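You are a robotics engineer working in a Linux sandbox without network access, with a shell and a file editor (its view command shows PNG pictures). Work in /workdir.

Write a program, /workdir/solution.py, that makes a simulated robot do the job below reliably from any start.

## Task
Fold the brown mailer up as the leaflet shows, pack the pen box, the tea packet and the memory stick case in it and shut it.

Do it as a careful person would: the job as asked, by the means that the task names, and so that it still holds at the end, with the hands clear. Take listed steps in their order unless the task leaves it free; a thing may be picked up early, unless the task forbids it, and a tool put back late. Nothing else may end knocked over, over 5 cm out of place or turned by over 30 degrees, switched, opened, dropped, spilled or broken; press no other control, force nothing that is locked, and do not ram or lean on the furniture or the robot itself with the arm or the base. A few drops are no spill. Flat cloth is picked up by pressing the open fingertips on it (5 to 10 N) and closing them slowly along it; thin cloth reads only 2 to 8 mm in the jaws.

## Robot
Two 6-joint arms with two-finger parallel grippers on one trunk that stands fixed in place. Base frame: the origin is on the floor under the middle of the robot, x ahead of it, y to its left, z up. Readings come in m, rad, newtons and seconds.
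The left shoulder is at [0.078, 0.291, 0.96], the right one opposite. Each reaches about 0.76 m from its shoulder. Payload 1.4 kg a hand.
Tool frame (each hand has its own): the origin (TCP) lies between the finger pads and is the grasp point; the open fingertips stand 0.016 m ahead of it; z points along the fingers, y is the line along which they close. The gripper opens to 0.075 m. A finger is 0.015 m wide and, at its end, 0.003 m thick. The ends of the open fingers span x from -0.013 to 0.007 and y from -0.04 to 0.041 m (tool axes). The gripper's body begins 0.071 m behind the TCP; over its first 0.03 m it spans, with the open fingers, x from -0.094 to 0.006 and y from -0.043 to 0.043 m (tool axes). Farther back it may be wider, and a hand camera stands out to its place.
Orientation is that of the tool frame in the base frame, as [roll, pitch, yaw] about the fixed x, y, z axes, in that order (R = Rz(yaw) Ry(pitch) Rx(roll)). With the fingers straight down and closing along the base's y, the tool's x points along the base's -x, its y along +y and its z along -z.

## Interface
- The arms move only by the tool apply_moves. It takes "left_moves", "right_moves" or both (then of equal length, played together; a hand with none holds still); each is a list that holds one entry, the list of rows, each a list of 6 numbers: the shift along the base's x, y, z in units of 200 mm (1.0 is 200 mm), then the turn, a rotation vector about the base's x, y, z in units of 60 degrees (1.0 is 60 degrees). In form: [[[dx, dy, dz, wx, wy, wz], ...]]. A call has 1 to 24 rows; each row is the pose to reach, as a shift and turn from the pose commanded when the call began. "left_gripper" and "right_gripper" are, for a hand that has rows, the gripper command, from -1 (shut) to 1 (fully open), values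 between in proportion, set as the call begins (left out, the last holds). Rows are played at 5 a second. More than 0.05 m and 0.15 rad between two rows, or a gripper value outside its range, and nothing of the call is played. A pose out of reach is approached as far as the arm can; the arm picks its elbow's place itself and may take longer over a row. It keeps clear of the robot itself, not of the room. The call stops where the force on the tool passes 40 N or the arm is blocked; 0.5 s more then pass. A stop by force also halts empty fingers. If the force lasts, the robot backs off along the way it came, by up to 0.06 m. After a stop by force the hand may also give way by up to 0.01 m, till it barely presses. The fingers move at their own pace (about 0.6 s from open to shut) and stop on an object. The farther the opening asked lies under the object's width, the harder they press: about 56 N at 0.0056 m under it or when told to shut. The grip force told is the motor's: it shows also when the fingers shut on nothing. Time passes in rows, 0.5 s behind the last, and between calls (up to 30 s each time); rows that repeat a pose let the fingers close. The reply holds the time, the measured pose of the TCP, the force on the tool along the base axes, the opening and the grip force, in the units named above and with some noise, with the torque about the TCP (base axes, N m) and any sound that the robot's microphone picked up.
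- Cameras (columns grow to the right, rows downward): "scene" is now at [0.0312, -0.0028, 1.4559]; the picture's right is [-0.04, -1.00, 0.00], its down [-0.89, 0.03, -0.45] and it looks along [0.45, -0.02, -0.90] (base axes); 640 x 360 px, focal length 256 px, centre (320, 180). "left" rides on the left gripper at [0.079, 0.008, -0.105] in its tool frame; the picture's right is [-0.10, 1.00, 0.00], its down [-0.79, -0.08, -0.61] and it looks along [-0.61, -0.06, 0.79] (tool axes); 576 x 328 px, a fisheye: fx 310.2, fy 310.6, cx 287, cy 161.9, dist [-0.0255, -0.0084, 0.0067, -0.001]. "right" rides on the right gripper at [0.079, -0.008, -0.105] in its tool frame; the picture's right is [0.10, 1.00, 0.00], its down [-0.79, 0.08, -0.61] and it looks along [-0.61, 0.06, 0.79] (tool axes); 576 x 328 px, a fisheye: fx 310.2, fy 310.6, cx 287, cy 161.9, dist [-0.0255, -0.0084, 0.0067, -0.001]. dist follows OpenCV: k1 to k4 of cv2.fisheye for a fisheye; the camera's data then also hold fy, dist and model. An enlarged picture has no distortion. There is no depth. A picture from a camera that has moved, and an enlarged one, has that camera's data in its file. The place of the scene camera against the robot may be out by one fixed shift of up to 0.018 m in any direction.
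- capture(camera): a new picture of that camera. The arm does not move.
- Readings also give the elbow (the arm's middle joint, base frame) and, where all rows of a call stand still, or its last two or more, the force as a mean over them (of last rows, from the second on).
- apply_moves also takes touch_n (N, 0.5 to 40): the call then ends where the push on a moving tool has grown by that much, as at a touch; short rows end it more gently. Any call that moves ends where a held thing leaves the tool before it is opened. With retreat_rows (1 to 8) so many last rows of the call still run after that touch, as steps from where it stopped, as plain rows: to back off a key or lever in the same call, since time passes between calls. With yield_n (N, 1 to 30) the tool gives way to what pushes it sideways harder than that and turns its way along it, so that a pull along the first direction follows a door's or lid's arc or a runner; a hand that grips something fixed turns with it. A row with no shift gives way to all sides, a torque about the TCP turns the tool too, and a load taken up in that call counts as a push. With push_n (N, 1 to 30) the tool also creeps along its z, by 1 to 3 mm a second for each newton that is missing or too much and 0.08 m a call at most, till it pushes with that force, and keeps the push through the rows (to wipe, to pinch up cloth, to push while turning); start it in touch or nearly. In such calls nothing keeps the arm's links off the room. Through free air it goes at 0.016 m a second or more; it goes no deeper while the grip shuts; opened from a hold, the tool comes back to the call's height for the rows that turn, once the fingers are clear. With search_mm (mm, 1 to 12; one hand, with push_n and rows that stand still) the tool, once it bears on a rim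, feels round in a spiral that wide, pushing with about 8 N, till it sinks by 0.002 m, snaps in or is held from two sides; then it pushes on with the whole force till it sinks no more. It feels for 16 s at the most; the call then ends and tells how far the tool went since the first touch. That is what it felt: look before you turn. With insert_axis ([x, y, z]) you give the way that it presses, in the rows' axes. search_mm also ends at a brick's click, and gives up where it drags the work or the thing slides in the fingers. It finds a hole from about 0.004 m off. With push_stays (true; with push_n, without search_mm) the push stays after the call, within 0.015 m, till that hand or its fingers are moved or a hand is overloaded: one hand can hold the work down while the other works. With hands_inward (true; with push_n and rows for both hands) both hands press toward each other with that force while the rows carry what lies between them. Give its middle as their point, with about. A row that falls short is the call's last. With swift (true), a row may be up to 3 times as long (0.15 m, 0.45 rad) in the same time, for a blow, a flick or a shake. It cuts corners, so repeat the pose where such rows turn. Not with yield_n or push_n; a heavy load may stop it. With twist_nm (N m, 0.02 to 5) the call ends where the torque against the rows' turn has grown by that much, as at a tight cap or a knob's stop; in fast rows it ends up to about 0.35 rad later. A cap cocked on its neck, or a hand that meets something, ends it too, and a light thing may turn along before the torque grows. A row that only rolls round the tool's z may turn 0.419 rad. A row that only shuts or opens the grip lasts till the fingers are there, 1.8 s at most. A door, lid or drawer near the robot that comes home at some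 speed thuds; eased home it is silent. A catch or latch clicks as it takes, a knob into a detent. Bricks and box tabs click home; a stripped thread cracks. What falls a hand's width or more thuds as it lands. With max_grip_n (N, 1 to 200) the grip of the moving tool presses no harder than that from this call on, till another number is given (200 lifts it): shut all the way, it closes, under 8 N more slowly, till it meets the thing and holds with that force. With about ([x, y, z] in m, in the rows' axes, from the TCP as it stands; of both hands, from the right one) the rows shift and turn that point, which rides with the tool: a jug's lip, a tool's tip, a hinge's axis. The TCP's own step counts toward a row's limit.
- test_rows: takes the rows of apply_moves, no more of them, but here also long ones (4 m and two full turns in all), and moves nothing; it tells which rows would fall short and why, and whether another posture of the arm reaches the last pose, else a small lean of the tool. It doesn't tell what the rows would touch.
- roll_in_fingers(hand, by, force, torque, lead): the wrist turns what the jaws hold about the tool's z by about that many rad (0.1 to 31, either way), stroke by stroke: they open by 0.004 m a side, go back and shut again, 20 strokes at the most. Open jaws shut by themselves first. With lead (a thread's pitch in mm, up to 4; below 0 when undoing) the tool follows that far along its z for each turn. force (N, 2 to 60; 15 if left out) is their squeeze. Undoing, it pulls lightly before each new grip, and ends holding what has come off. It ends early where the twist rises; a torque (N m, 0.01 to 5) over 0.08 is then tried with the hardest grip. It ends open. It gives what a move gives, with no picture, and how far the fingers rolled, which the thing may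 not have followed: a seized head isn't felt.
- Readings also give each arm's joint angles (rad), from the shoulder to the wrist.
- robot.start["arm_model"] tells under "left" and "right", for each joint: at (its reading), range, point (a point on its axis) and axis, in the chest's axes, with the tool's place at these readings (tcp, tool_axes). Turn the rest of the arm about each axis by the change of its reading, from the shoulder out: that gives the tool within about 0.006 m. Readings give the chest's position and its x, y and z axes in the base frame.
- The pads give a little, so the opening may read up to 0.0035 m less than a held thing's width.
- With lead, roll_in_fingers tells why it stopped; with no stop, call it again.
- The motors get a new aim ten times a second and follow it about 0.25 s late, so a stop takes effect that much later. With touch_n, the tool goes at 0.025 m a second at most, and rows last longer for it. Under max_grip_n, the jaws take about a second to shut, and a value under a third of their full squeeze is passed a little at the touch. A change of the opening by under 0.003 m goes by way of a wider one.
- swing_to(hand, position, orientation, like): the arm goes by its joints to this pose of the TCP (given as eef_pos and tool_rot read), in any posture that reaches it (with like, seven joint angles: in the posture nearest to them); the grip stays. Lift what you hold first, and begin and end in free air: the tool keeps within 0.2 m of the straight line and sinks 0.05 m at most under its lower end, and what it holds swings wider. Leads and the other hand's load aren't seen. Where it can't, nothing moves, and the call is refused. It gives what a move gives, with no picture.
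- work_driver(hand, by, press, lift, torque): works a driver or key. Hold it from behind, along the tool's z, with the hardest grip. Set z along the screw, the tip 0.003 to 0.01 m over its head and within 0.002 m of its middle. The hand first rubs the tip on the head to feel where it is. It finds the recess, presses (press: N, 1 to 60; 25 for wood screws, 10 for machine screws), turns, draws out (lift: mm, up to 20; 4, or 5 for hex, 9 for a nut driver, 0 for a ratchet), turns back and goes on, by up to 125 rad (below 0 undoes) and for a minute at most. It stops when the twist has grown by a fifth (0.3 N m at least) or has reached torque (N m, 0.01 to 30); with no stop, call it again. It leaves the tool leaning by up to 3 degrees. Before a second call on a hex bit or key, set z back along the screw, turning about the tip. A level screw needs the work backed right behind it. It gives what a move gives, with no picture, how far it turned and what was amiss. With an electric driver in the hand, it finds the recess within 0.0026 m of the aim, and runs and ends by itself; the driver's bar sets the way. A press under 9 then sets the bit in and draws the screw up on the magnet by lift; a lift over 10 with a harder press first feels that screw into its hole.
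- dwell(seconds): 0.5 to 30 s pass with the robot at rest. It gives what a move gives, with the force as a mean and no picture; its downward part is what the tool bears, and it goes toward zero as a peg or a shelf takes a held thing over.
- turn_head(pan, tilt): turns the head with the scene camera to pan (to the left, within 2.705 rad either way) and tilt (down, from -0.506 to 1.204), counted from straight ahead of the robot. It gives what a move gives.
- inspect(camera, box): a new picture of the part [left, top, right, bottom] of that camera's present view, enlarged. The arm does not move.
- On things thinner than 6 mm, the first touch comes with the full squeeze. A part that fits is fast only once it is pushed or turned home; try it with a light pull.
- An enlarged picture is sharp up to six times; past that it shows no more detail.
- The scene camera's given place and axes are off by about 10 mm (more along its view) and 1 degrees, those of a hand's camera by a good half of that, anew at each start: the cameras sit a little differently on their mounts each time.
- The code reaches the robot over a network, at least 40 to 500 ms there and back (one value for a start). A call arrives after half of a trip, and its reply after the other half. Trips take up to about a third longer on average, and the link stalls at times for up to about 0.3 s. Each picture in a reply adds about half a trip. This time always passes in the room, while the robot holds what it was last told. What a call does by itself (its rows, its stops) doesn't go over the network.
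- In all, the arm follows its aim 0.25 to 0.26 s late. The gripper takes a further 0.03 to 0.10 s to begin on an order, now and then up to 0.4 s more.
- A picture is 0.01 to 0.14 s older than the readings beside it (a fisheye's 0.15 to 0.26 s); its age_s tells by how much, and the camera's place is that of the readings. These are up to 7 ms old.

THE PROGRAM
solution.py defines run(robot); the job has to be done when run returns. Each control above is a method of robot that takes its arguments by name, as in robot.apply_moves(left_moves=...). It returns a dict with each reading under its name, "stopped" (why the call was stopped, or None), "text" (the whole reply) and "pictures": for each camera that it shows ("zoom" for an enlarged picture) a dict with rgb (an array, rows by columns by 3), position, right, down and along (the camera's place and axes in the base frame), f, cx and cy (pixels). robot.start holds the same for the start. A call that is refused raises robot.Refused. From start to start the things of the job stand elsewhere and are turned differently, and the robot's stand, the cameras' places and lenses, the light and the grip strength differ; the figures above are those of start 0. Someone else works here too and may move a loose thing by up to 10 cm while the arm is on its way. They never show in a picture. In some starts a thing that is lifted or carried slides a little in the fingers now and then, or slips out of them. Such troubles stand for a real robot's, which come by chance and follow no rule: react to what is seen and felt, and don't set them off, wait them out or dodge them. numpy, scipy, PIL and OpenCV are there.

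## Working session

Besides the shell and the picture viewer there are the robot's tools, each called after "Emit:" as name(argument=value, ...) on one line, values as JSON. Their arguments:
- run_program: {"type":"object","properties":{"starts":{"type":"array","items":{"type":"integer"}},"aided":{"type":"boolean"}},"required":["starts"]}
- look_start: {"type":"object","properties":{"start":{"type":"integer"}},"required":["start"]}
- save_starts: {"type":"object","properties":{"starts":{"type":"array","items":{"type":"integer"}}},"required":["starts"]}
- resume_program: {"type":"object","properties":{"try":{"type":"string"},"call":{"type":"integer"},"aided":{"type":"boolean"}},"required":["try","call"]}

Start 0 reads:
clock: 0.0
left_eef_pos: [0.2986, 0.1479, 1.0128]
left_tool_rot: [-3.138, -0.003, 3.138]
left_ft_force: [-0.1, -0.2, -1.4]
left_wrist_torque: [-0.01, 0.05, 0.01]
left_gripper_width: 0.075
left_grasp_force: 0.1
left_joint angles: [0.49, 0.194, 0.0, 1.482, 1.468, 1.567, 0.489]
left_elbow: [0.124, 0.2659, 1.2193]
right_eef_pos: [0.261, -0.4601, 1.0059]
right_tool_rot: [-3.127, 0.0, 3.14]
right_ft_force: [-0.3, 0.2, 1.5]
right_wrist_torque: [0.0, 0.01, -0.01]
right_gripper_width: 0.075
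right_grasp_force: 0.0
right_joint angles: [-0.572, 0.075, 0.0, 1.644, 1.414, 1.583, -0.571]
right_elbow: [0.0926, -0.3254, 1.2229]
chest position: [-0.0001, -0.0, 0.9601]
chest axes: [[1.0, -0.0004, 0.0], [0.0004, 1.0, 0.0], [0.0, 0.0, 1.0]]
head pan, tilt: [-0.037, 1.108]
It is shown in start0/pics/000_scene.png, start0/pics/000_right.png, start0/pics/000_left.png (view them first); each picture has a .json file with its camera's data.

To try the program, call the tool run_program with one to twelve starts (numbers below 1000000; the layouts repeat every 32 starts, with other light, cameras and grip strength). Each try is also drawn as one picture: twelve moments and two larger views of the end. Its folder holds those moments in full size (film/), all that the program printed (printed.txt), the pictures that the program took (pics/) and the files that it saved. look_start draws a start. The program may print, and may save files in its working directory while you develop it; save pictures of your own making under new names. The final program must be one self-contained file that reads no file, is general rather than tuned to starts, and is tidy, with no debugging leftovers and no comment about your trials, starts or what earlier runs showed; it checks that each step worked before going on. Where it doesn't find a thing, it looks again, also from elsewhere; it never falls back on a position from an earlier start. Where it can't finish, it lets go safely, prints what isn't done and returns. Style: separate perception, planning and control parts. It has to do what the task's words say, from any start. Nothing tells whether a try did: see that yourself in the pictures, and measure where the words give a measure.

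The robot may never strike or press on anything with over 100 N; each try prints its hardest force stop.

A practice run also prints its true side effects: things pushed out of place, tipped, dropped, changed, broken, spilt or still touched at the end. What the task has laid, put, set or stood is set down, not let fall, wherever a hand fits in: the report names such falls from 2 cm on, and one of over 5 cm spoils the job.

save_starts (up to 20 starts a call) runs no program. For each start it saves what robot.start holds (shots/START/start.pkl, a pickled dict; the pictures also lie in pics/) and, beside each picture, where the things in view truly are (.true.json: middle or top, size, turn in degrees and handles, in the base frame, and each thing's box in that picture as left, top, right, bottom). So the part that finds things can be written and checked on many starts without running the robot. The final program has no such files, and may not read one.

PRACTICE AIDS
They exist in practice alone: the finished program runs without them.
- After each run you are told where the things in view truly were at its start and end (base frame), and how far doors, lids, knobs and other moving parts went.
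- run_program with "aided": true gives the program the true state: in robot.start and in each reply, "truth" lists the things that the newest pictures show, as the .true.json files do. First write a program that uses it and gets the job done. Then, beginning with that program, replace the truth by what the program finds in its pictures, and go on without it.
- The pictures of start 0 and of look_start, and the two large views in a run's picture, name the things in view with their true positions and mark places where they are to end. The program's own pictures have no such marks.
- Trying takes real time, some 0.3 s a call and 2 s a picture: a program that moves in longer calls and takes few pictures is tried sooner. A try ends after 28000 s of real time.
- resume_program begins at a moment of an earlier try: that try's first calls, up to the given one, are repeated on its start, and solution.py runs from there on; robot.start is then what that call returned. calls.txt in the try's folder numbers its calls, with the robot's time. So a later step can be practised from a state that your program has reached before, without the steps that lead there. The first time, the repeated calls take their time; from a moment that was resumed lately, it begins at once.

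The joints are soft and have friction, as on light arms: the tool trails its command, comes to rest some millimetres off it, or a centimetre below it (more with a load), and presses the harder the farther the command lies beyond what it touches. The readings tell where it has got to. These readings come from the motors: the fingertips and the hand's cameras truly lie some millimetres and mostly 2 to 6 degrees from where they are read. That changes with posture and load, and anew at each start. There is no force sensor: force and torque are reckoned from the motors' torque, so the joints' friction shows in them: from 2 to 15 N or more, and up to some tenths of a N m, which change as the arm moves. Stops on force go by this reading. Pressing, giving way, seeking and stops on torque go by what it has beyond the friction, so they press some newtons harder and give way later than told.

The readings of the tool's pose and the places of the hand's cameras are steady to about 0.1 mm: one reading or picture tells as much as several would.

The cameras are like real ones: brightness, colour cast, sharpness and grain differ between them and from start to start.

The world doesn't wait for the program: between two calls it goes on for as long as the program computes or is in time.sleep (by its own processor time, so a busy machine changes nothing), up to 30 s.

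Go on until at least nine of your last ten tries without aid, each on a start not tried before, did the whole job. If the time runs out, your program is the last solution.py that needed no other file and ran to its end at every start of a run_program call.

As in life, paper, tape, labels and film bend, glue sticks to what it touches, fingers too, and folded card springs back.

```bash
cd /workdir; ls -laR . | head -50; cat start0/pics/*.json; nproc; free -g; python3 -c "import sys, numpy, scipy, cv2, PIL; print(sys.version, numpy.__version__, scipy.__version__, cv2.__version__, PIL.__version__)"
```

```text
.:
total 16
drwxr-xr-x  4 agent agent 4096 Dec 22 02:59 .
drwxr-xr-x 22 root  root  4096 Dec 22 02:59 ..
drwxr-xr-x  2 agent agent 4096 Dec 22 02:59 pics
drwxr-xr-x  3 agent agent 4096 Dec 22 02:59 start0

./pics:
total 8
drwxr-xr-x 2 agent agent 4096 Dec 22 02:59 .
drwxr-xr-x 4 agent agent 4096 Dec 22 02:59 ..

./start0:
total 12
drwxr-xr-x 3 agent agent 4096 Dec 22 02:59 .
drwxr-xr-x 4 agent agent 4096 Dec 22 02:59 ..
drwxr-xr-x 2 agent agent 4096 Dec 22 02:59 pics

./start0/pics:
total 804
drwxr-xr-x 2 agent agent   4096 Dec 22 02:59 .
drwxr-xr-x 3 agent agent   4096 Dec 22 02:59 ..
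-rw-r--r-- 1 agent agent    275 Jan  1  1970 000_left.json
-rw-r--r-- 1 agent agent 234063 Jan  1  1970 000_left.png
-rw-r--r-- 1 agent agent    276 Jan  1  1970 000_right.json
-rw-r--r-- 1 agent agent 241315 Jan  1  1970 000_right.png
-rw-r--r-- 1 agent agent    197 Jan  1  1970 000_scene.json
-rw-r--r-- 1 agent agent 322486 Jan  1  1970 000_scene.png
{"position": [0.2197, 0.1562, 1.1182], "right": [0.1003, 0.9949, -0.0039], "down": [0.789, -0.0772, 0.6094], "along": [0.6061, -0.0642, -0.7928], "f": 310.2, "cx": 287.0, "cy": 161.9, "fy": 310.6, "dist": [-0.0255, -0.0084, 0.0067, -0.001], "model": "fisheye", "age_s": 0.16}{"position": [0.1814, -0.4659, 1.1114], "right": [-0.0954, 0.9954, -0.014], "down": [0.7875, 0.0842, 0.6106], "along": [0.6089, 0.0473, -0.7918], "f": 310.2, "cx": 287.0, "cy": 161.9, "fy": 310.6, "dist": [-0.0255, -0.0084, 0.0067, -0.001], "model": "fisheye", "age_s": 0.214}{"position": [0.0312, -0.0028, 1.4559], "right": [-0.037, -0.9993, 0.0], "down": [-0.8944, 0.0331, -0.4461], "along": [0.4458, -0.0165, -0.895], "f": 255.8, "cx": 320.0, "cy": 180.0, "age_s": 0.07}2
               total        used        free      shared  buff/cache   available
Mem:               3           0           3           0           0           3
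Swap:              0           0           0
3.13.15 (main, Aug  5 2026, 12:25:43) [GCC 15.3.0] 2.3.5 1.16.1 4.12.0 12.3.0
```

View /workdir/start0/pics/000_scene.png

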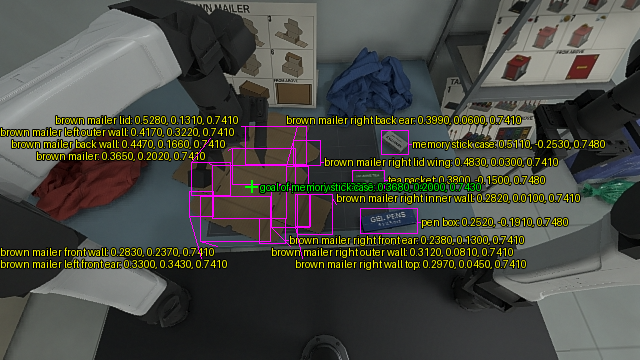

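View /workdir/start0/pics/000_right.png

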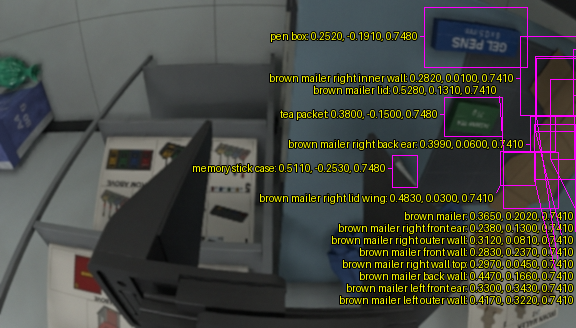

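View /workdir/start0/pics/000_left.png

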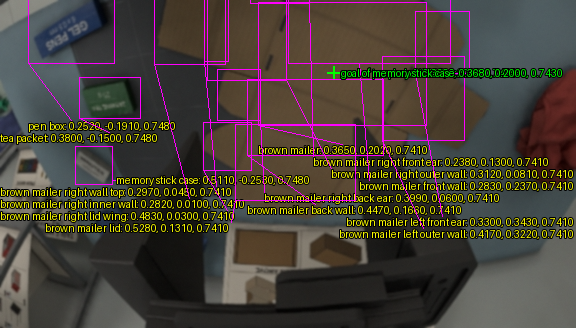

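Emit:
save_starts(starts=[0,1,2,3,4,5,6,7,8,9,10,11,12,13,14,15])

```text
shots/0: start.pkl, pics/000_scene.true.json, pics/000_right.true.json, pics/000_left.true.json
shots/1: start.pkl, pics/000_scene.true.json, pics/000_right.true.json, pics/000_left.true.json
shots/2: start.pkl, pics/000_scene.true.json, pics/000_right.true.json, pics/000_left.true.json
shots/3: start.pkl, pics/000_scene.true.json, pics/000_right.true.json, pics/000_left.true.json
shots/4: start.pkl, pics/000_scene.true.json, pics/000_right.true.json, pics/000_left.true.json
shots/5: start.pkl, pics/000_scene.true.json, pics/000_right.true.json, pics/000_left.true.json
shots/6: start.pkl, pics/000_scene.true.json, pics/000_right.true.json, pics/000_left.true.json
shots/7: start.pkl, pics/000_scene.true.json, pics/000_right.true.json, pics/000_left.true.json
shots/8: start.pkl, pics/000_scene.true.json, pics/000_right.true.json, pics/000_left.true.json
shots/9: start.pkl, pics/000_scene.true.json, pics/000_right.true.json, pics/000_left.true.json
shots/10: start.pkl, pics/000_scene.true.json, pics/000_right.true.json, pics/000_left.true.json
shots/11: start.pkl, pics/000_scene.true.json, pics/000_right.true.json, pics/000_left.true.json
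shots/12: start.pkl, pics/000_scene.true.json, pics/000_right.true.json, pics/000_left.true.json
shots/13: start.pkl, pics/000_scene.true.json, pics/000_right.true.json, pics/000_left.true.json
shots/14: start.pkl, pics/000_scene.true.json, pics/000_right.true.json, pics/000_left.true.json
shots/15: start.pkl, pics/000_scene.true.json, pics/000_right.true.json, pics/000_left.true.json
```

```bash
cd /workdir; ls shots/0 shots/0/pics; cat shots/0/pics/000_scene.true.json; echo; python3 -c "
import pickle
s=pickle.load(open('shots/0/start.pkl','rb'))
for k,v in s.items():
    if k=='pictures':
        for c,p in v.items(): print(c,{a:(b if a!='rgb' else b.shape) for a,b in p.items()})
    else: print(k,':',v)
"
```

```text
shots/0:
pics
start.pkl

shots/0/pics:
000_left.json
000_left.png
000_left.true.json
000_right.json
000_right.png
000_right.true.json
000_scene.json
000_scene.png
000_scene.true.json
{"time_s": 0.0, "things": [{"name": "brown mailer", "centre": [0.365, 0.202, 0.741], "size": [0.191, 0.108, 0.003], "yaw": -113.0, "tilt": 0, "foot_top_z": [0.74, 0.743], "box": [212, 165, 286, 218]}, {"name": "pen box", "centre": [0.252, -0.191, 0.748], "size": [0.148, 0.042, 0.016], "yaw": -82.0, "tilt": 0, "foot_top_z": [0.74, 0.756], "box": [360, 208, 417, 233]}, {"name": "brown mailer inside", "top": [0.368, 0.2, 0.743], "size": [0.147, 0.081], "yaw": -113.0}, {"name": "tea packet", "centre": [0.38, -0.15, 0.748], "size": [0.09, 0.052, 0.016], "yaw": -90.0, "tilt": 0, "foot_top_z": [0.74, 0.756], "box": [352, 170, 384, 189]}, {"name": "memory stick case", "centre": [0.511, -0.253, 0.748], "size": [0.075, 0.04, 0.016], "yaw": 43.0, "tilt": 0, "foot_top_z": [0.74, 0.756], "box": [381, 130, 408, 154]}, {"name": "brown mailer right front ear", "centre": [0.238, 0.13, 0.741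], "handles": [[0.234, 0.112, 0.741]], "moves": "turns", "axis": [-0.92, 0.4, 0.0], "pivot": [0.245, 0.153, 0.741], "now": -0.0, "shut_open": [90.0, 0.0], "box": [259, 218, 285, 243]}, {"name": "brown mailer right outer wall", "centre": [0.312, 0.081, 0.741], "moves": "turns", "axis": [-0.92, 0.4, 0.0], "pivot": [0.327, 0.114, 0.741], "now": -0.0, "shut_open": [90.0, 0.0], "box": [271, 185, 309, 227]}, {"name": "brown mailer front wall", "centre": [0.283, 0.237, 0.741], "moves": "turns", "axis": [0.4, 0.92, 0.0], "pivot": [0.315, 0.223, 0.741], "now": 0.0, "shut_open": [90.0, 0.0], "box": [200, 196, 270, 241]}, {"name": "brown mailer right wall top", "centre": [0.297, 0.045, 0.741], "moves": "turns", "axis": [-0.92, 0.4, 0.0], "pivot": [0.298, 0.049, 0.741], "now": 0.0, "shut_open": [90.0, 0.0], "box": [295, 194, 310, 226]}, {"name": "brown mailer right back ear", "centre": [0.399, 0.06, 0.741], "handles": [[0.389, 0.045, 0.741]], "moves": "turns", "axis": [-0.92, 0.4, 0.0], "pivot": [0.411, 0.081, 0.741], "now": 0.0, "shut_open": [90.0, 0.0], "box": [286, 166, 308, 189]}, {"name": "brown mailer right inner wall", "centre": [0.282, 0.01, 0.741], "handles": [[0.271, -0.015, 0.741]], "moves": "turns", "axis": [-0.92, 0.4, 0.0], "pivot": [0.296, 0.042, 0.741], "now": 0.0, "shut_open": [90.0, 0.0], "box": [297, 194, 332, 234]}, {"name": "brown mailer back wall", "centre": [0.447, 0.166, 0.741], "moves": "turns", "axis": [-0.4, -0.92, 0.0], "pivot": [0.414, 0.18, 0.741], "now": -0.0, "shut_open": [90.0, 0.0], "box": [232, 148, 295, 184]}, {"name": "brown mailer left front ear", "centre": [0.33, 0.343, 0.741], "handles": [[0.341, 0.358, 0.741]], "moves": "turns", "axis": [0.92, -0.4, 0.0], "pivot": [0.319, 0.322, 0.741], "now": -0.0, "shut_open": [90.0, 0.0], "box": [189, 191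, 213, 216]}, {"name": "brown mailer left outer wall", "centre": [0.417, 0.322, 0.741], "moves": "turns", "axis": [0.92, -0.4, 0.0], "pivot": [0.403, 0.29, 0.741], "now": -0.0, "shut_open": [90.0, 0.0], "box": [191, 162, 230, 195]}, {"name": "brown mailer right lid wing", "centre": [0.483, 0.03, 0.741], "handles": [[0.481, 0.0, 0.741]], "moves": "turns", "axis": [-0.92, 0.4, 0.0], "pivot": [0.492, 0.054, 0.741], "now": 0.0, "shut_open": [90.0, 0.0], "box": [293, 140, 320, 165]}, {"name": "brown mailer lid", "centre": [0.528, 0.131, 0.741], "moves": "turns", "axis": [-0.4, -0.92, 0.0], "pivot": [0.479, 0.152, 0.741], "now": -0.0, "shut_open": [90.0, 0.0], "box": [245, 126, 306, 164]}]}
stopped : None
text : clock: 0.0
left_eef_pos: [0.2986, 0.1479, 1.0128]
left_tool_rot: [-3.138, -0.003, 3.138]
left_ft_force: [-0.1, -0.2, -1.4]
left_wrist_torque: [-0.01, 0.05, 0.01]
left_gripper_width: 0.075
left_grasp_force: 0.1
left_joint angles: [0.49, 0.194, 0.0, 1.482, 1.468, 1.567, 0.489]
left_elbow: [0.124, 0.2659, 1.2193]
right_eef_pos: [0.261, -0.4601, 1.0059]
right_tool_rot: [-3.127, 0.0, 3.14]
right_ft_force: [-0.3, 0.2, 1.5]
right_wrist_torque: [0.0, 0.01, -0.01]
right_gripper_width: 0.075
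right_grasp_force: 0.0
right_joint angles: [-0.572, 0.075, 0.0, 1.644, 1.414, 1.583, -0.571]
right_elbow: [0.0926, -0.3254, 1.2229]
chest position: [-0.0001, -0.0, 0.9601]
chest axes: [[1.0, -0.0004, 0.0], [0.0004, 1.0, 0.0], [0.0, 0.0, 1.0]]
head pan, tilt: [-0.037, 1.108]
clock : 0.0
left_eef_pos : [0.2986, 0.1479, 1.0128]
left_tool_rot : [-3.138, -0.003, 3.138]
left_ft_force : [-0.1, -0.2, -1.4]
left_wrist_torque : [-0.01, 0.05, 0.01]
left_gripper_width : 0.075
left_grasp_force : 0.1
left_joint angles : [0.49, 0.194, 0.0, 1.482, 1.468, 1.567, 0.489]
left_elbow : [0.124, 0.2659, 1.2193]
right_eef_pos : [0.261, -0.4601, 1.0059]
right_tool_rot : [-3.127, 0.0, 3.14]
right_ft_force : [-0.3, 0.2, 1.5]
right_wrist_torque : [0.0, 0.01, -0.01]
right_gripper_width : 0.075
right_grasp_force : 0.0
right_joint angles : [-0.572, 0.075, 0.0, 1.644, 1.414, 1.583, -0.571]
right_elbow : [0.0926, -0.3254, 1.2229]
chest position : [-0.0001, -0.0, 0.9601]
chest axes : [[1.0, -0.0004, 0.0], [0.0004, 1.0, 0.0], [0.0, 0.0, 1.0]]
head pan, tilt : [-0.037, 1.108]
scene {'position': array([ 0.0312, -0.0028,  1.4559]), 'right': array([-0.037 , -0.9993,  0.    ]), 'down': array([-0.8944,  0.0331, -0.4461]), 'along': array([ 0.4458, -0.0165, -0.895 ]), 'f': 255.8, 'cx': 320.0, 'cy': 180.0, 'age_s': 0.07, 'rgb': (360, 640, 3)}
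right {'position': array([ 0.1814, -0.4659,  1.1114]), 'right': array([-0.0954,  0.9954, -0.014 ]), 'down': array([0.7875, 0.0842, 0.6106]), 'along': array([ 0.6089,  0.0473, -0.7918]), 'f': 310.2, 'cx': 287.0, 'cy': 161.9, 'fy': 310.6, 'dist': array([-0.0255, -0.0084,  0.0067, -0.001 ]), 'model': 'fisheye', 'age_s': 0.214, 'rgb': (328, 576, 3)}
left {'position': array([0.2197, 0.1562, 1.1182]), 'right': array([ 0.1003,  0.9949, -0.0039]), 'down': array([ 0.789 , -0.0772,  0.6094]), 'along': array([ 0.6061, -0.0642, -0.7928]), 'f': 310.2, 'cx': 287.0, 'cy': 161.9, 'fy': 310.6, 'dist': array([-0.0255, -0.0084,  0.0067, -0.001 ]), 'model': 'fisheye', 'age_s': 0.16, 'rgb': (328, 576, 3)}
arm_model : {'left': {'at': [0.49131, 0.19426, 0.0, 1.48109, 1.46712, 1.56678, 0.48869], 'range': [[-2.58309, 3.01942], [-1.53589, 2.05949], [0.0, 0.0], [0.03491, 3.05433], [-1.53589, 1.53589], [0.03491, 3.10669], [-2.05949, 2.05949]], 'point': [[0.06, 0.3, -0.0409], [0.0776, 0.2905, 0.0], [0.0776, 0.2905, 0.0], [0.1226, 0.2665, 0.259], [0.3429, 0.1486, 0.2931], [0.3777, 0.13, 0.2191], [0.3428, 0.1485, 0.1838]], 'axis': [[0.0, 0.0, -1.0], [0.4718, 0.8817, 0.0], [0.0, 0.0, 0.0], [0.4718, 0.8817, 0.0], [0.4718, 0.8817, 0.0], [0.8817, -0.4718, -0.0009], [0.0027, 0.0032, 1.0]], 'slides': [False, False, False, False, False, False, False], 'tcp': [0.2984, 0.1482, 0.0529], 'tool_axes': [[-1.0, 0.0025, 0.0027], [0.0025, 1.0, -0.0032], [-0.0027, -0.0032, -1.0]]}, 'right': {'at': [-0.57177, 0.0747, 0.0, 1.64497, 1.41407, 1.58214, -0.56985], 'range': [[-2.58309, 3.01942], [-1.53589, 2.05949], [0.0, 0.0], [0.03491, 3.05433], [-1.53589, 1.53589], [0.03491, 3.10669], [-2.05949, 2.05949]], 'point': [[0.06, -0.3, -0.0409], [0.0768, -0.3108, 0.0], [0.0768, -0.3108, 0.0], [0.0934, -0.3215, 0.2633], [0.3047,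 -0.4574, 0.2863], [0.3384, -0.4791, 0.2126], [0.3052, -0.4582, 0.177]], 'axis': [[0.0, 0.0, 1.0], [0.5411, 0.841, 0.0], [0.0, 0.0, 0.0], [0.5411, 0.841, 0.0], [0.5411, 0.841, 0.0], [-0.841, 0.541, -0.0079], [0.0005, -0.0138, -0.9999]], 'slides': [False, False, False, False, False, False, False], 'tcp': [0.2612, -0.4599, 0.0459], 'tool_axes': [[-1.0, 0.0019, -0.0005], [0.0019, 0.9999, -0.0138], [0.0005, -0.0138, -0.9999]]}}
```

Emit:
save_starts(starts=[16,17,18,19,20,21,22,23,24,25,26,27,28,29,30,31])

```text
shots/16: start.pkl, pics/000_scene.true.json, pics/000_right.true.json, pics/000_left.true.json
shots/17: start.pkl, pics/000_scene.true.json, pics/000_right.true.json, pics/000_left.true.json
shots/18: start.pkl, pics/000_scene.true.json, pics/000_right.true.json, pics/000_left.true.json
shots/19: start.pkl, pics/000_scene.true.json, pics/000_right.true.json, pics/000_left.true.json
shots/20: start.pkl, pics/000_scene.true.json, pics/000_right.true.json, pics/000_left.true.json
shots/21: start.pkl, pics/000_scene.true.json, pics/000_right.true.json, pics/000_left.true.json
shots/22: start.pkl, pics/000_scene.true.json, pics/000_right.true.json, pics/000_left.true.json
shots/23: start.pkl, pics/000_scene.true.json, pics/000_right.true.json, pics/000_left.true.json
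shots/24: start.pkl, pics/000_scene.true.json, pics/000_right.true.json, pics/000_left.true.json
shots/25: start.pkl, pics/000_scene.true.json, pics/000_right.true.json, pics/000_left.true.json
shots/26: start.pkl, pics/000_scene.true.json, pics/000_right.true.json, pics/000_left.true.json
shots/27: start.pkl, pics/000_scene.true.json, pics/000_right.true.json, pics/000_left.true.json
shots/28: start.pkl, pics/000_scene.true.json, pics/000_right.true.json, pics/000_left.true.json
shots/29: start.pkl, pics/000_scene.true.json, pics/000_right.true.json, pics/000_left.true.json
shots/30: start.pkl, pics/000_scene.true.json, pics/000_right.true.json, pics/000_left.true.json
shots/31: start.pkl, pics/000_scene.true.json, pics/000_right.true.json, pics/000_left.true.json
```

```bash
cd /workdir; mkdir -p v; cat > mont.py <<'E'
import sys
from PIL import Image, ImageDraw
def mont(files,out,cols=3,scale=1.0,labels=None):
    ims=[Image.open(f).convert('RGB') if isinstance(f,str) else f for f in files]
    w=max(int(i.width*scale) for i in ims);h=max(int(i.height*scale) for i in ims)
    rows=(len(ims)+cols-1)//cols
    M=Image.new('RGB',(w*cols,h*rows))
    for k,i in enumerate(ims):
        i=i.resize((int(i.width*scale),int(i.height*scale)),Image.LANCZOS)
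        d=ImageDraw.Draw(i)
        d.text((3,3),labels[k] if labels else (files[k][-30:] if isinstance(files[k],str) else str(k)),fill=(255,255,0))
        M.paste(i,((k%cols)*w,(k//cols)*h))
    M.save(out)
if __name__=='__main__':
    mont(sys.argv[4:],sys.argv[1],int(sys.argv[2]),float(sys.argv[3]))
E
python3 mont.py v/a.png 3 1 shots/{0,1,2,3,4,5,6,7,8,9,10,11}/pics/000_scene.png
python3 - <<'E'
import json,pickle
for i in range(32):
    s=pickle.load(open(f'shots/{i}/start.pkl','rb'))
    T={}
    for c in ('scene','left','right'):
        for t in json.load(open(f'shots/{i}/pics/000_{c}.true.json'))['things']: T[t['name']]=t
    o=f"{i:2d} "
    for n in ('brown mailer','pen box','tea packet','memory stick case'):
        t=T.get(n)
        o+= f"{t['centre']} {t['size']} {t['yaw']:.0f} | " if t else 'None | '
    print(o)
E
```

```text
 0 [0.365, 0.202, 0.741] [0.191, 0.108, 0.003] -113 | [0.252, -0.191, 0.748] [0.148, 0.042, 0.016] -82 | [0.38, -0.15, 0.748] [0.09, 0.052, 0.016] -90 | [0.511, -0.253, 0.748] [0.075, 0.04, 0.016] 43 | 
 1 [0.323, 0.083, 0.741] [0.191, 0.108, 0.003] -93 | [0.316, -0.385, 0.748] [0.148, 0.042, 0.016] -179 | [0.38, -0.25, 0.748] [0.09, 0.052, 0.016] -90 | [0.522, -0.243, 0.748] [0.075, 0.04, 0.016] 29 | 
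 2 [0.391, 0.268, 0.741] [0.191, 0.108, 0.003] -117 | [0.401, -0.266, 0.748] [0.148, 0.042, 0.016] 138 | [0.413, -0.14, 0.748] [0.09, 0.052, 0.016] -91 | [0.585, -0.151, 0.748] [0.075, 0.04, 0.016] 160 | 
 3 [0.458, 0.178, 0.741] [0.191, 0.108, 0.003] -99 | [0.359, -0.205, 0.748] [0.148, 0.042, 0.016] -100 | [0.483, -0.206, 0.748] [0.09, 0.052, 0.016] 173 | [0.624, -0.153, 0.748] [0.075, 0.04, 0.016] -152 | 
 4 [0.412, 0.323, 0.741] [0.191, 0.108, 0.003] -95 | [0.358, -0.22, 0.748] [0.148, 0.042, 0.016] -166 | [0.413, -0.085, 0.748] [0.09, 0.052, 0.016] -91 | [0.608, -0.151, 0.748] [0.075, 0.04, 0.016] -104 | 
 5 [0.38, 0.131, 0.741] [0.191, 0.108, 0.003] -70 | [0.31, -0.154, 0.748] [0.148, 0.042, 0.016] -85 | [0.427, -0.253, 0.748] [0.09, 0.052, 0.016] 165 | [0.539, -0.307, 0.748] [0.075, 0.04, 0.016] -60 | 
 6 [0.462, 0.165, 0.741] [0.191, 0.108, 0.003] -74 | [0.371, -0.167, 0.748] [0.148, 0.042, 0.016] -88 | [0.491, -0.228, 0.748] [0.09, 0.052, 0.016] -125 | [0.643, -0.187, 0.748] [0.075, 0.04, 0.016] 27 | 
 7 [0.362, 0.28, 0.741] [0.191, 0.108, 0.003] -67 | [0.248, -0.185, 0.748] [0.148, 0.042, 0.016] -92 | [0.38, -0.05, 0.748] [0.09, 0.052, 0.016] -90 | [0.343, -0.167, 0.748] [0.075, 0.04, 0.016] 91 | 
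 8 [0.448, 0.187, 0.741] [0.191, 0.108, 0.003] -122 | [0.441, -0.287, 0.748] [0.148, 0.042, 0.016] 172 | [0.48, -0.15, 0.748] [0.09, 0.052, 0.016] -90 | [0.649, -0.281, 0.748] [0.075, 0.04, 0.016] -174 | 
 9 [0.386, 0.118, 0.741] [0.191, 0.108, 0.003] -95 | [0.492, -0.293, 0.748] [0.148, 0.042, 0.016] -81 | [0.329, -0.28, 0.748] [0.09, 0.052, 0.016] 95 | [0.601, -0.323, 0.748] [0.075, 0.04, 0.016] 50 | 
10 [0.404, 0.165, 0.741] [0.191, 0.108, 0.003] -57 | [0.353, -0.32, 0.748] [0.148, 0.042, 0.016] -161 | [0.428, -0.207, 0.748] [0.09, 0.052, 0.016] -90 | [0.584, -0.254, 0.748] [0.075, 0.04, 0.016] 159 | 
11 [0.36, 0.206, 0.741] [0.191, 0.108, 0.003] -107 | [0.327, -0.261, 0.748] [0.148, 0.042, 0.016] -61 | [0.444, -0.232, 0.748] [0.09, 0.052, 0.016] 101 | [0.566, -0.162, 0.748] [0.075, 0.04, 0.016] -119 | 
12 [0.378, 0.087, 0.741] [0.191, 0.108, 0.003] -56 | [0.336, -0.336, 0.748] [0.148, 0.042, 0.016] 73 | [0.494, -0.359, 0.748] [0.09, 0.052, 0.016] -42 | [0.54, -0.245, 0.748] [0.075, 0.04, 0.016] -85 | 
13 [0.454, 0.19, 0.741] [0.191, 0.108, 0.003] -101 | [0.366, -0.122, 0.748] [0.148, 0.042, 0.016] 83 | [0.55, -0.224, 0.748] [0.09, 0.052, 0.016] -93 | [0.456, -0.21, 0.748] [0.075, 0.04, 0.016] 141 | 
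14 [0.357, 0.192, 0.741] [0.191, 0.108, 0.003] -106 | [0.276, -0.158, 0.748] [0.148, 0.042, 0.016] -95 | [0.38, -0.15, 0.748] [0.09, 0.052, 0.016] -90 | [0.477, -0.321, 0.748] [0.075, 0.04, 0.016] 30 | 
15 [0.383, 0.211, 0.741] [0.191, 0.108, 0.003] -114 | [0.346, -0.274, 0.748] [0.148, 0.042, 0.016] -23 | [0.478, -0.213, 0.748] [0.09, 0.052, 0.016] -81 | [0.626, -0.227, 0.748] [0.075, 0.04, 0.016] -60 | 
16 [0.324, 0.142, 0.741] [0.191, 0.108, 0.003] -108 | [0.316, -0.372, 0.748] [0.148, 0.042, 0.016] -28 | [0.38, -0.2, 0.748] [0.09, 0.052, 0.016] -90 | [0.478, -0.239, 0.748] [0.075, 0.04, 0.016] -85 | 
17 [0.393, 0.07, 0.741] [0.191, 0.108, 0.003] -55 | [0.313, -0.274, 0.748] [0.148, 0.042, 0.016] -86 | [0.429, -0.319, 0.748] [0.09, 0.052, 0.016] -123 | [0.543, -0.34, 0.748] [0.075, 0.04, 0.016] 87 | 
18 [0.387, 0.229, 0.741] [0.191, 0.108, 0.003] -67 | [0.324, -0.305, 0.748] [0.148, 0.042, 0.016] -155 | [0.38, -0.15, 0.748] [0.09, 0.052, 0.016] -90 | [0.499, -0.176, 0.748] [0.075, 0.04, 0.016] -102 | 
19 [0.366, 0.151, 0.741] [0.191, 0.108, 0.003] -89 | [0.415, -0.329, 0.748] [0.148, 0.042, 0.016] 0 | [0.43, -0.2, 0.748] [0.09, 0.052, 0.016] -90 | [0.564, -0.228, 0.748] [0.075, 0.04, 0.016] -103 | 
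20 [0.417, 0.151, 0.741] [0.191, 0.108, 0.003] -110 | [0.378, -0.206, 0.748] [0.148, 0.042, 0.016] -99 | [0.486, -0.251, 0.748] [0.09, 0.052, 0.016] -162 | [0.63, -0.298, 0.748] [0.075, 0.04, 0.016] 58 | 
21 [0.467, 0.327, 0.741] [0.191, 0.108, 0.003] -76 | [0.345, 0.013, 0.748] [0.148, 0.042, 0.016] 104 | [0.501, -0.125, 0.748] [0.09, 0.052, 0.016] 71 | [0.631, -0.142, 0.748] [0.075, 0.04, 0.016] 3 | 
22 [0.396, 0.133, 0.741] [0.191, 0.108, 0.003] -107 | [0.31, -0.288, 0.748] [0.148, 0.042, 0.016] -104 | [0.443, -0.337, 0.748] [0.09, 0.052, 0.016] -108 | [0.604, -0.339, 0.748] [0.075, 0.04, 0.016] 14 | 
23 [0.488, 0.18, 0.741] [0.191, 0.108, 0.003] -68 | [0.373, -0.225, 0.748] [0.148, 0.042, 0.016] -89 | [0.525, -0.305, 0.748] [0.09, 0.052, 0.016] -114 | [0.64, -0.226, 0.748] [0.075, 0.04, 0.016] 53 | 
24 [0.47, 0.242, 0.741] [0.191, 0.108, 0.003] -101 | [0.333, -0.042, 0.748] [0.148, 0.042, 0.016] 81 | [0.48, -0.1, 0.748] [0.09, 0.052, 0.016] -90 | [0.546, -0.181, 0.748] [0.075, 0.04, 0.016] -179 | 
25 [0.382, 0.212, 0.741] [0.191, 0.108, 0.003] -92 | [0.345, -0.189, 0.748] [0.148, 0.042, 0.016] -90 | [0.43, -0.15, 0.748] [0.09, 0.052, 0.016] -90 | [0.529, -0.293, 0.748] [0.075, 0.04, 0.016] 149 | 
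26 [0.363, 0.143, 0.741] [0.191, 0.108, 0.003] -106 | [0.316, -0.247, 0.748] [0.148, 0.042, 0.016] -87 | [0.435, -0.287, 0.748] [0.09, 0.052, 0.016] -158 | [0.573, -0.222, 0.748] [0.075, 0.04, 0.016] -63 | 
27 [0.46, 0.249, 0.741] [0.191, 0.108, 0.003] -118 | [0.395, -0.155, 0.748] [0.148, 0.042, 0.016] -86 | [0.48, -0.1, 0.748] [0.09, 0.052, 0.016] -90 | [0.647, -0.184, 0.748] [0.075, 0.04, 0.016] 30 | 
28 [0.404, 0.186, 0.741] [0.191, 0.108, 0.003] -72 | [0.33, -0.233, 0.748] [0.148, 0.042, 0.016] -86 | [0.43, -0.2, 0.748] [0.09, 0.052, 0.016] -90 | [0.494, -0.307, 0.748] [0.075, 0.04, 0.016] -36 | 
29 [0.448, 0.111, 0.741] [0.191, 0.108, 0.003] -100 | [0.336, -0.317, 0.748] [0.148, 0.042, 0.016] -100 | [0.444, -0.365, 0.748] [0.09, 0.052, 0.016] -54 | [0.576, -0.372, 0.748] [0.075, 0.04, 0.016] 43 | 
30 [0.469, 0.092, 0.741] [0.191, 0.108, 0.003] -84 | [0.346, -0.172, 0.748] [0.148, 0.042, 0.016] 79 | [0.452, -0.287, 0.748] [0.09, 0.052, 0.016] -84 | [0.668, -0.32, 0.748] [0.075, 0.04, 0.016] 172 | 
31 [0.388, 0.276, 0.741] [0.191, 0.108, 0.003] -99 | [0.354, -0.153, 0.748] [0.148, 0.042, 0.016] 30 | [0.603, -0.153, 0.748] [0.09, 0.052, 0.016] 172 | [0.564, -0.033, 0.748] [0.075, 0.04, 0.016] -86 | 
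```

View /workdir/v/a.png

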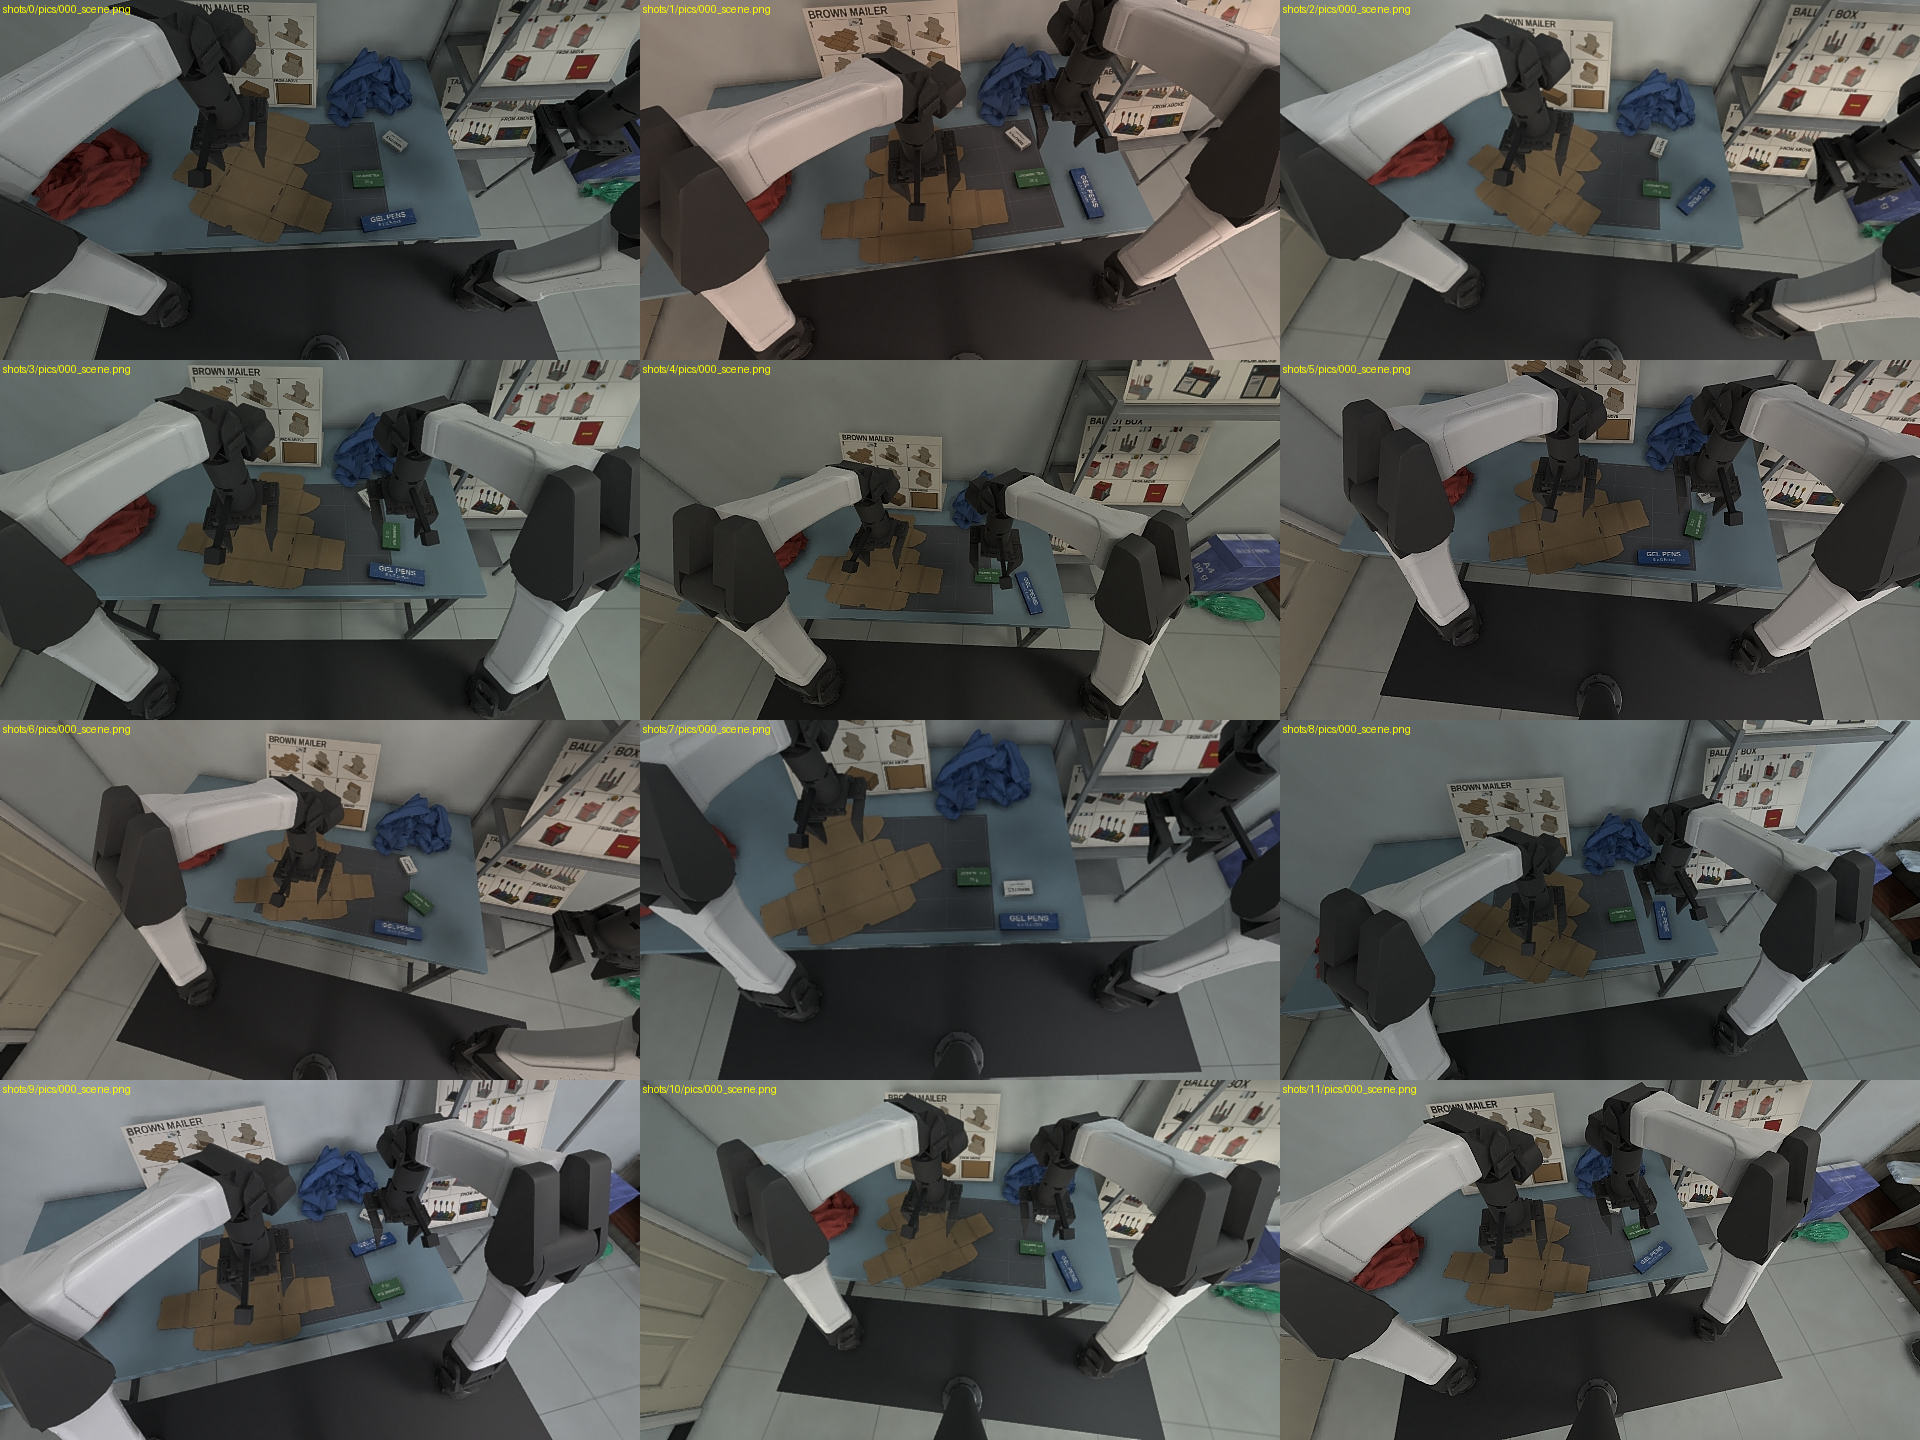

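```bash
cd /workdir; cat > solution.py <<'E'
import numpy as np, json
from PIL import Image
def run(robot):
    s=robot.start
    print([k for k in s])
    print(json.dumps(s.get('truth'))[:300])
    n=10
    L=[[0,0.3/0.2*(i+1)/n,0.03/0.2*(i+1)/n,0,0,0] for i in range(n)]
    r=robot.apply_moves(left_moves=[L])
    print(r['text']); print(list(r), list(r['pictures']))
    r=robot.capture(camera='scene')
    print(r['text'])
    print(json.dumps(r.get('truth')))
    r=robot.inspect(camera='scene',box=[170,0,330,115])
    r=robot.inspect(camera='scene',box=[160,100,360,260])
    r=robot.turn_head(pan=0.2,tilt=0.75)
    print(r['text'])
    r=robot.capture(camera='scene')
    p=r['pictures']['scene']
    def px(P):
        d=np.array(P)-p['position']
        return p['cx']+p['f']*d@p['right']/(d@p['along']),p['cy']+p['f']*d@p['down']/(d@p['along'])
    u,v=px([0.75,0.19,0.85])
    print(u,v)
    for du in (-42,0,42):
        for dv in (-22,22):
            r=robot.inspect(camera='scene',box=[int(u+du-40),int(v+dv-28),int(u+du+40),int(v+dv+28)])
    r=robot.inspect(camera='scene',box=[int(u-75),int(v-55),int(u+75),int(v+55)])
    print({k:(v if k!='rgb' else v.shape) for k,v in r['pictures']['zoom'].items()})
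E
```

```text
(no output)
```

Emit:
run_program(starts=[0], aided=true)

```text
start 0: the program ran to its end; ended at 6 s after 13 calls; force stops 0; side effects: none; picture: runs/003_start0/film.png
truly, at the start (base frame, m): brown mailer middle [0.365, 0.202, 0.741], turned -113.0 degrees; pen box middle [0.252, -0.191, 0.748], turned -82.0 degrees; brown mailer inside top [0.368, 0.2, 0.743], turned -113.0 degrees; tea packet middle [0.38, -0.15, 0.748], turned -90.0 degrees; memory stick case middle [0.511, -0.253, 0.748], turned 43.0 degrees; brown mailer right front ear middle [0.238, 0.13, 0.741], turned to -0.0 degrees (shut 90.0, open 0.0); brown mailer right outer wall middle [0.312, 0.081, 0.741], turned to -0.0 degrees (shut 90.0, open 0.0); brown mailer front wall middle [0.283, 0.237, 0.741], turned to 0.0 degrees (shut 90.0, open 0.0); brown mailer right wall top middle [0.297, 0.045, 0.741], turned to 0.0 degrees (shut 90.0, open 0.0); brown mailer right back ear middle [0.399, 0.06, 0.741], turned to 0.0 degrees (shut 90.0, open 0.0); brown mailer right inner wall middle [0.282, 0.01, 0.741], turned to 0.0 degrees (shut 90.0, open 0.0); brown mailer back wall middle [0.447, 0.166, 0.741], turned to -0.0 degrees (shut 90.0, open 0.0); brown mailer left front ear middle [0.33, 0.343, 0.741], turned to -0.0 degrees (shut 90.0, open 0.0); brown mailer left outer wall middle [0.417, 0.322, 0.741], turned to -0.0 degrees (shut 90.0, open 0.0); brown mailer right lid wing middle [0.483, 0.03, 0.741], turned to 0.0 degrees (shut 90.0, open 0.0); brown mailer lid middle [0.528, 0.131, 0.741], turned to -0.0 degrees (shut 90.0, open 0.0)
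truly, at the end (base frame, m): brown mailer middle [0.365, 0.202, 0.741], turned -113.0 degrees; pen box middle [0.252, -0.191, 0.748], turned -82.0 degrees; brown mailer inside top [0.368, 0.2, 0.743], turned -113.0 degrees; tea packet middle [0.38, -0.15, 0.748], turned -90.0 degrees; memory stick case middle [0.511, -0.253, 0.748], turned 43.0 degrees; brown mailer left front ear middle [0.33, 0.343, 0.741], turned to -0.0 degrees (shut 90.0, open 0.0); brown mailer left outer wall middle [0.417, 0.322, 0.741], turned to -0.0 degrees (shut 90.0, open 0.0); brown mailer front wall middle [0.283, 0.237, 0.741], turned to 0.0 degrees (shut 90.0, open 0.0); brown mailer left wall top middle [0.432, 0.358, 0.741], turned to 0.0 degrees (shut 90.0, open 0.0); brown mailer left inner wall middle [0.448, 0.393, 0.741], turned to 0.0 degrees (shut 90.0, open 0.0); brown mailer left back ear middle [0.492, 0.273, 0.741], turned to 0.0 degrees (shut 90.0, open 0.0); brown mailer right front ear middle [0.238, 0.13, 0.741], turned to -0.0 degrees (shut 90.0, open 0.0); brown mailer back wall middle [0.447, 0.166, 0.741], turned to -0.0 degrees (shut 90.0, open 0.0); brown mailer right outer wall middle [0.312, 0.081, 0.741], turned to -0.0 degrees (shut 90.0, open 0.0); brown mailer left lid wing middle [0.571, 0.233, 0.741], turned to 0.0 degrees (shut 90.0, open 0.0); red t-shirt middle [0.43, 0.678, 0.77]
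truly, parts that move: brown mailer right front ear turns from 90 (shut) to 0 (open) degrees: -0 at the start, -0 to -0 on the way, -0 at the end; brown mailer right outer wall turns from 90 (shut) to 0 (open) degrees: -0 at the start, -0 to -0 on the way, -0 at the end; brown mailer front wall turns from 90 (shut) to 0 (open) degrees: 0 at the start, 0 to 0 on the way, 0 at the end; brown mailer right wall top turns from 90 (shut) to 0 (open) degrees: 0 at the start, 0 to 0 on the way, 0 at the end; brown mailer right back ear turns from 90 (shut) to 0 (open) degrees: 0 at the start, 0 to 0 on the way, 0 at the end; brown mailer right inner wall turns from 90 (shut) to 0 (open) degrees: 0 at the start, 0 to 0 on the way, 0 at the end; brown mailer back wall turns from 90 (shut) to 0 (open) degrees: -0 at the start, -0 to -0 on the way, -0 at the end; brown mailer left front ear turns from 90 (shut) to 0 (open) degrees: -0 at the start, -0 to -0 on the way, -0 at the end
{"name": "brown mailer left inner wall", "centre": [0.448, 0.393, 0.741], "handles": [[0.458, 0.418, 0.741]], "moves": "turns", "axis": [0.92, -0.4, 0.0], "pivot": [0.434, 0.361, 0.741], "now": 0.0, "shut_open": [90.0, 0.0]}, {"name": "brown mailer left back ear", "centre": [0.492, 0.273, 0.741], "handles": [[0.495, 0.292, 0.741]], "moves": "turns", "axis": [0.92, -0.4, 0.0], "pivot": [0.484, 0.251, 0.741], "now": 0.0, "shut_open": [90.0, 0.0]}, {"name": "brown mailer right front ear", "centre": [0.238, 0.13, 0.741], "handles": [[0.234, 0.112, 0.741]], "moves": "turns", "axis": [-0.92, 0.4, 0.0], "pivot": [0.245, 0.153, 0.741], "now": -0.0, "shut_open": [90.0, 0.0]}, {"name": "brown mailer back wall", "centre": [0.447, 0.166, 0.741], "moves": "turns", "axis": [-0.4, -0.92, 0.0], "pivot": [0.414, 0.18, 0.741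], "now": -0.0, "shut_open": [90.0, 0.0]}, {"name": "brown mailer right outer wall", "centre": [0.312, 0.081, 0.741], "moves": "turns", "axis": [-0.92, 0.4, 0.0], "pivot": [0.327, 0.114, 0.741], "now": -0.0, "shut_open": [90.0, 0.0]}, {"name": "brown mailer left lid wing", "centre": [0.571, 0.233, 0.741], "handles": [[0.591, 0.255, 0.741]], "moves": "turns", "axis": [0.92, -0.4, 0.0], "pivot": [0.56, 0.209, 0.741], "now": 0.0, "shut_open": [90.0, 0.0]}, {"name": "red t-shirt", "centre": [0.43, 0.678, 0.77], "corners": [[0.417, 0.519, 0.773], [0.611, 0.681, 0.751], [0.383, 0.843, 0.75], [0.286, 0.762, 0.748]], "top_z": 0.848}]
clock: 4.1
left_eef_pos: [0.2972, 0.3687, 1.0327]
left_tool_rot: [3.136, -0.002, 3.141]
left_ft_force: [-0.5, -0.4, -1.3]
left_wrist_torque: [0.05, -0.01, 0.06]
left_gripper_width: 0.075
left_grasp_force: 0.0
left_joint angles: [-0.237, 0.084, 0.0, 1.527, 1.531, 1.576, -0.236]
left_elbow: [0.0988, 0.3095, 1.223]
right_eef_pos: [0.2612, -0.46, 1.0059]
right_tool_rot: [-3.127, 0.0, 3.14]
right_ft_force: [-0.2, 0.5, -0.4]
right_wrist_torque: [0.01, 0.03, 0.03]
right_gripper_width: 0.075
right_grasp_force: 0.1
right_joint angles: [-0.571, 0.075, 0.0, 1.644, 1.414, 1.583, -0.569]
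right_elbow: [0.0943, -0.3192, 1.2209]
chest position: [-0.0001, -0.0, 0.9601]
chest axes: [[1.0, 0.0, 0.0], [0.0, 1.0, 0.0], [0.0, 0.0, 1.0]]
head pan, tilt: [0.199, 0.75]
312.39820857994783 175.4309961830365
{'position': array([0.059 , 0.0213, 1.4893]), 'right': array([ 0.1982, -0.9802,  0.    ]), 'down': array([-0.6684, -0.1352, -0.7315]), 'along': array([ 0.7169,  0.145 , -0.6819]), 'f': 837.1, 'cx': 346.2, 'cy': 196.4, 'age_s': 0.065, 'rgb': (360, 640, 3)}
```

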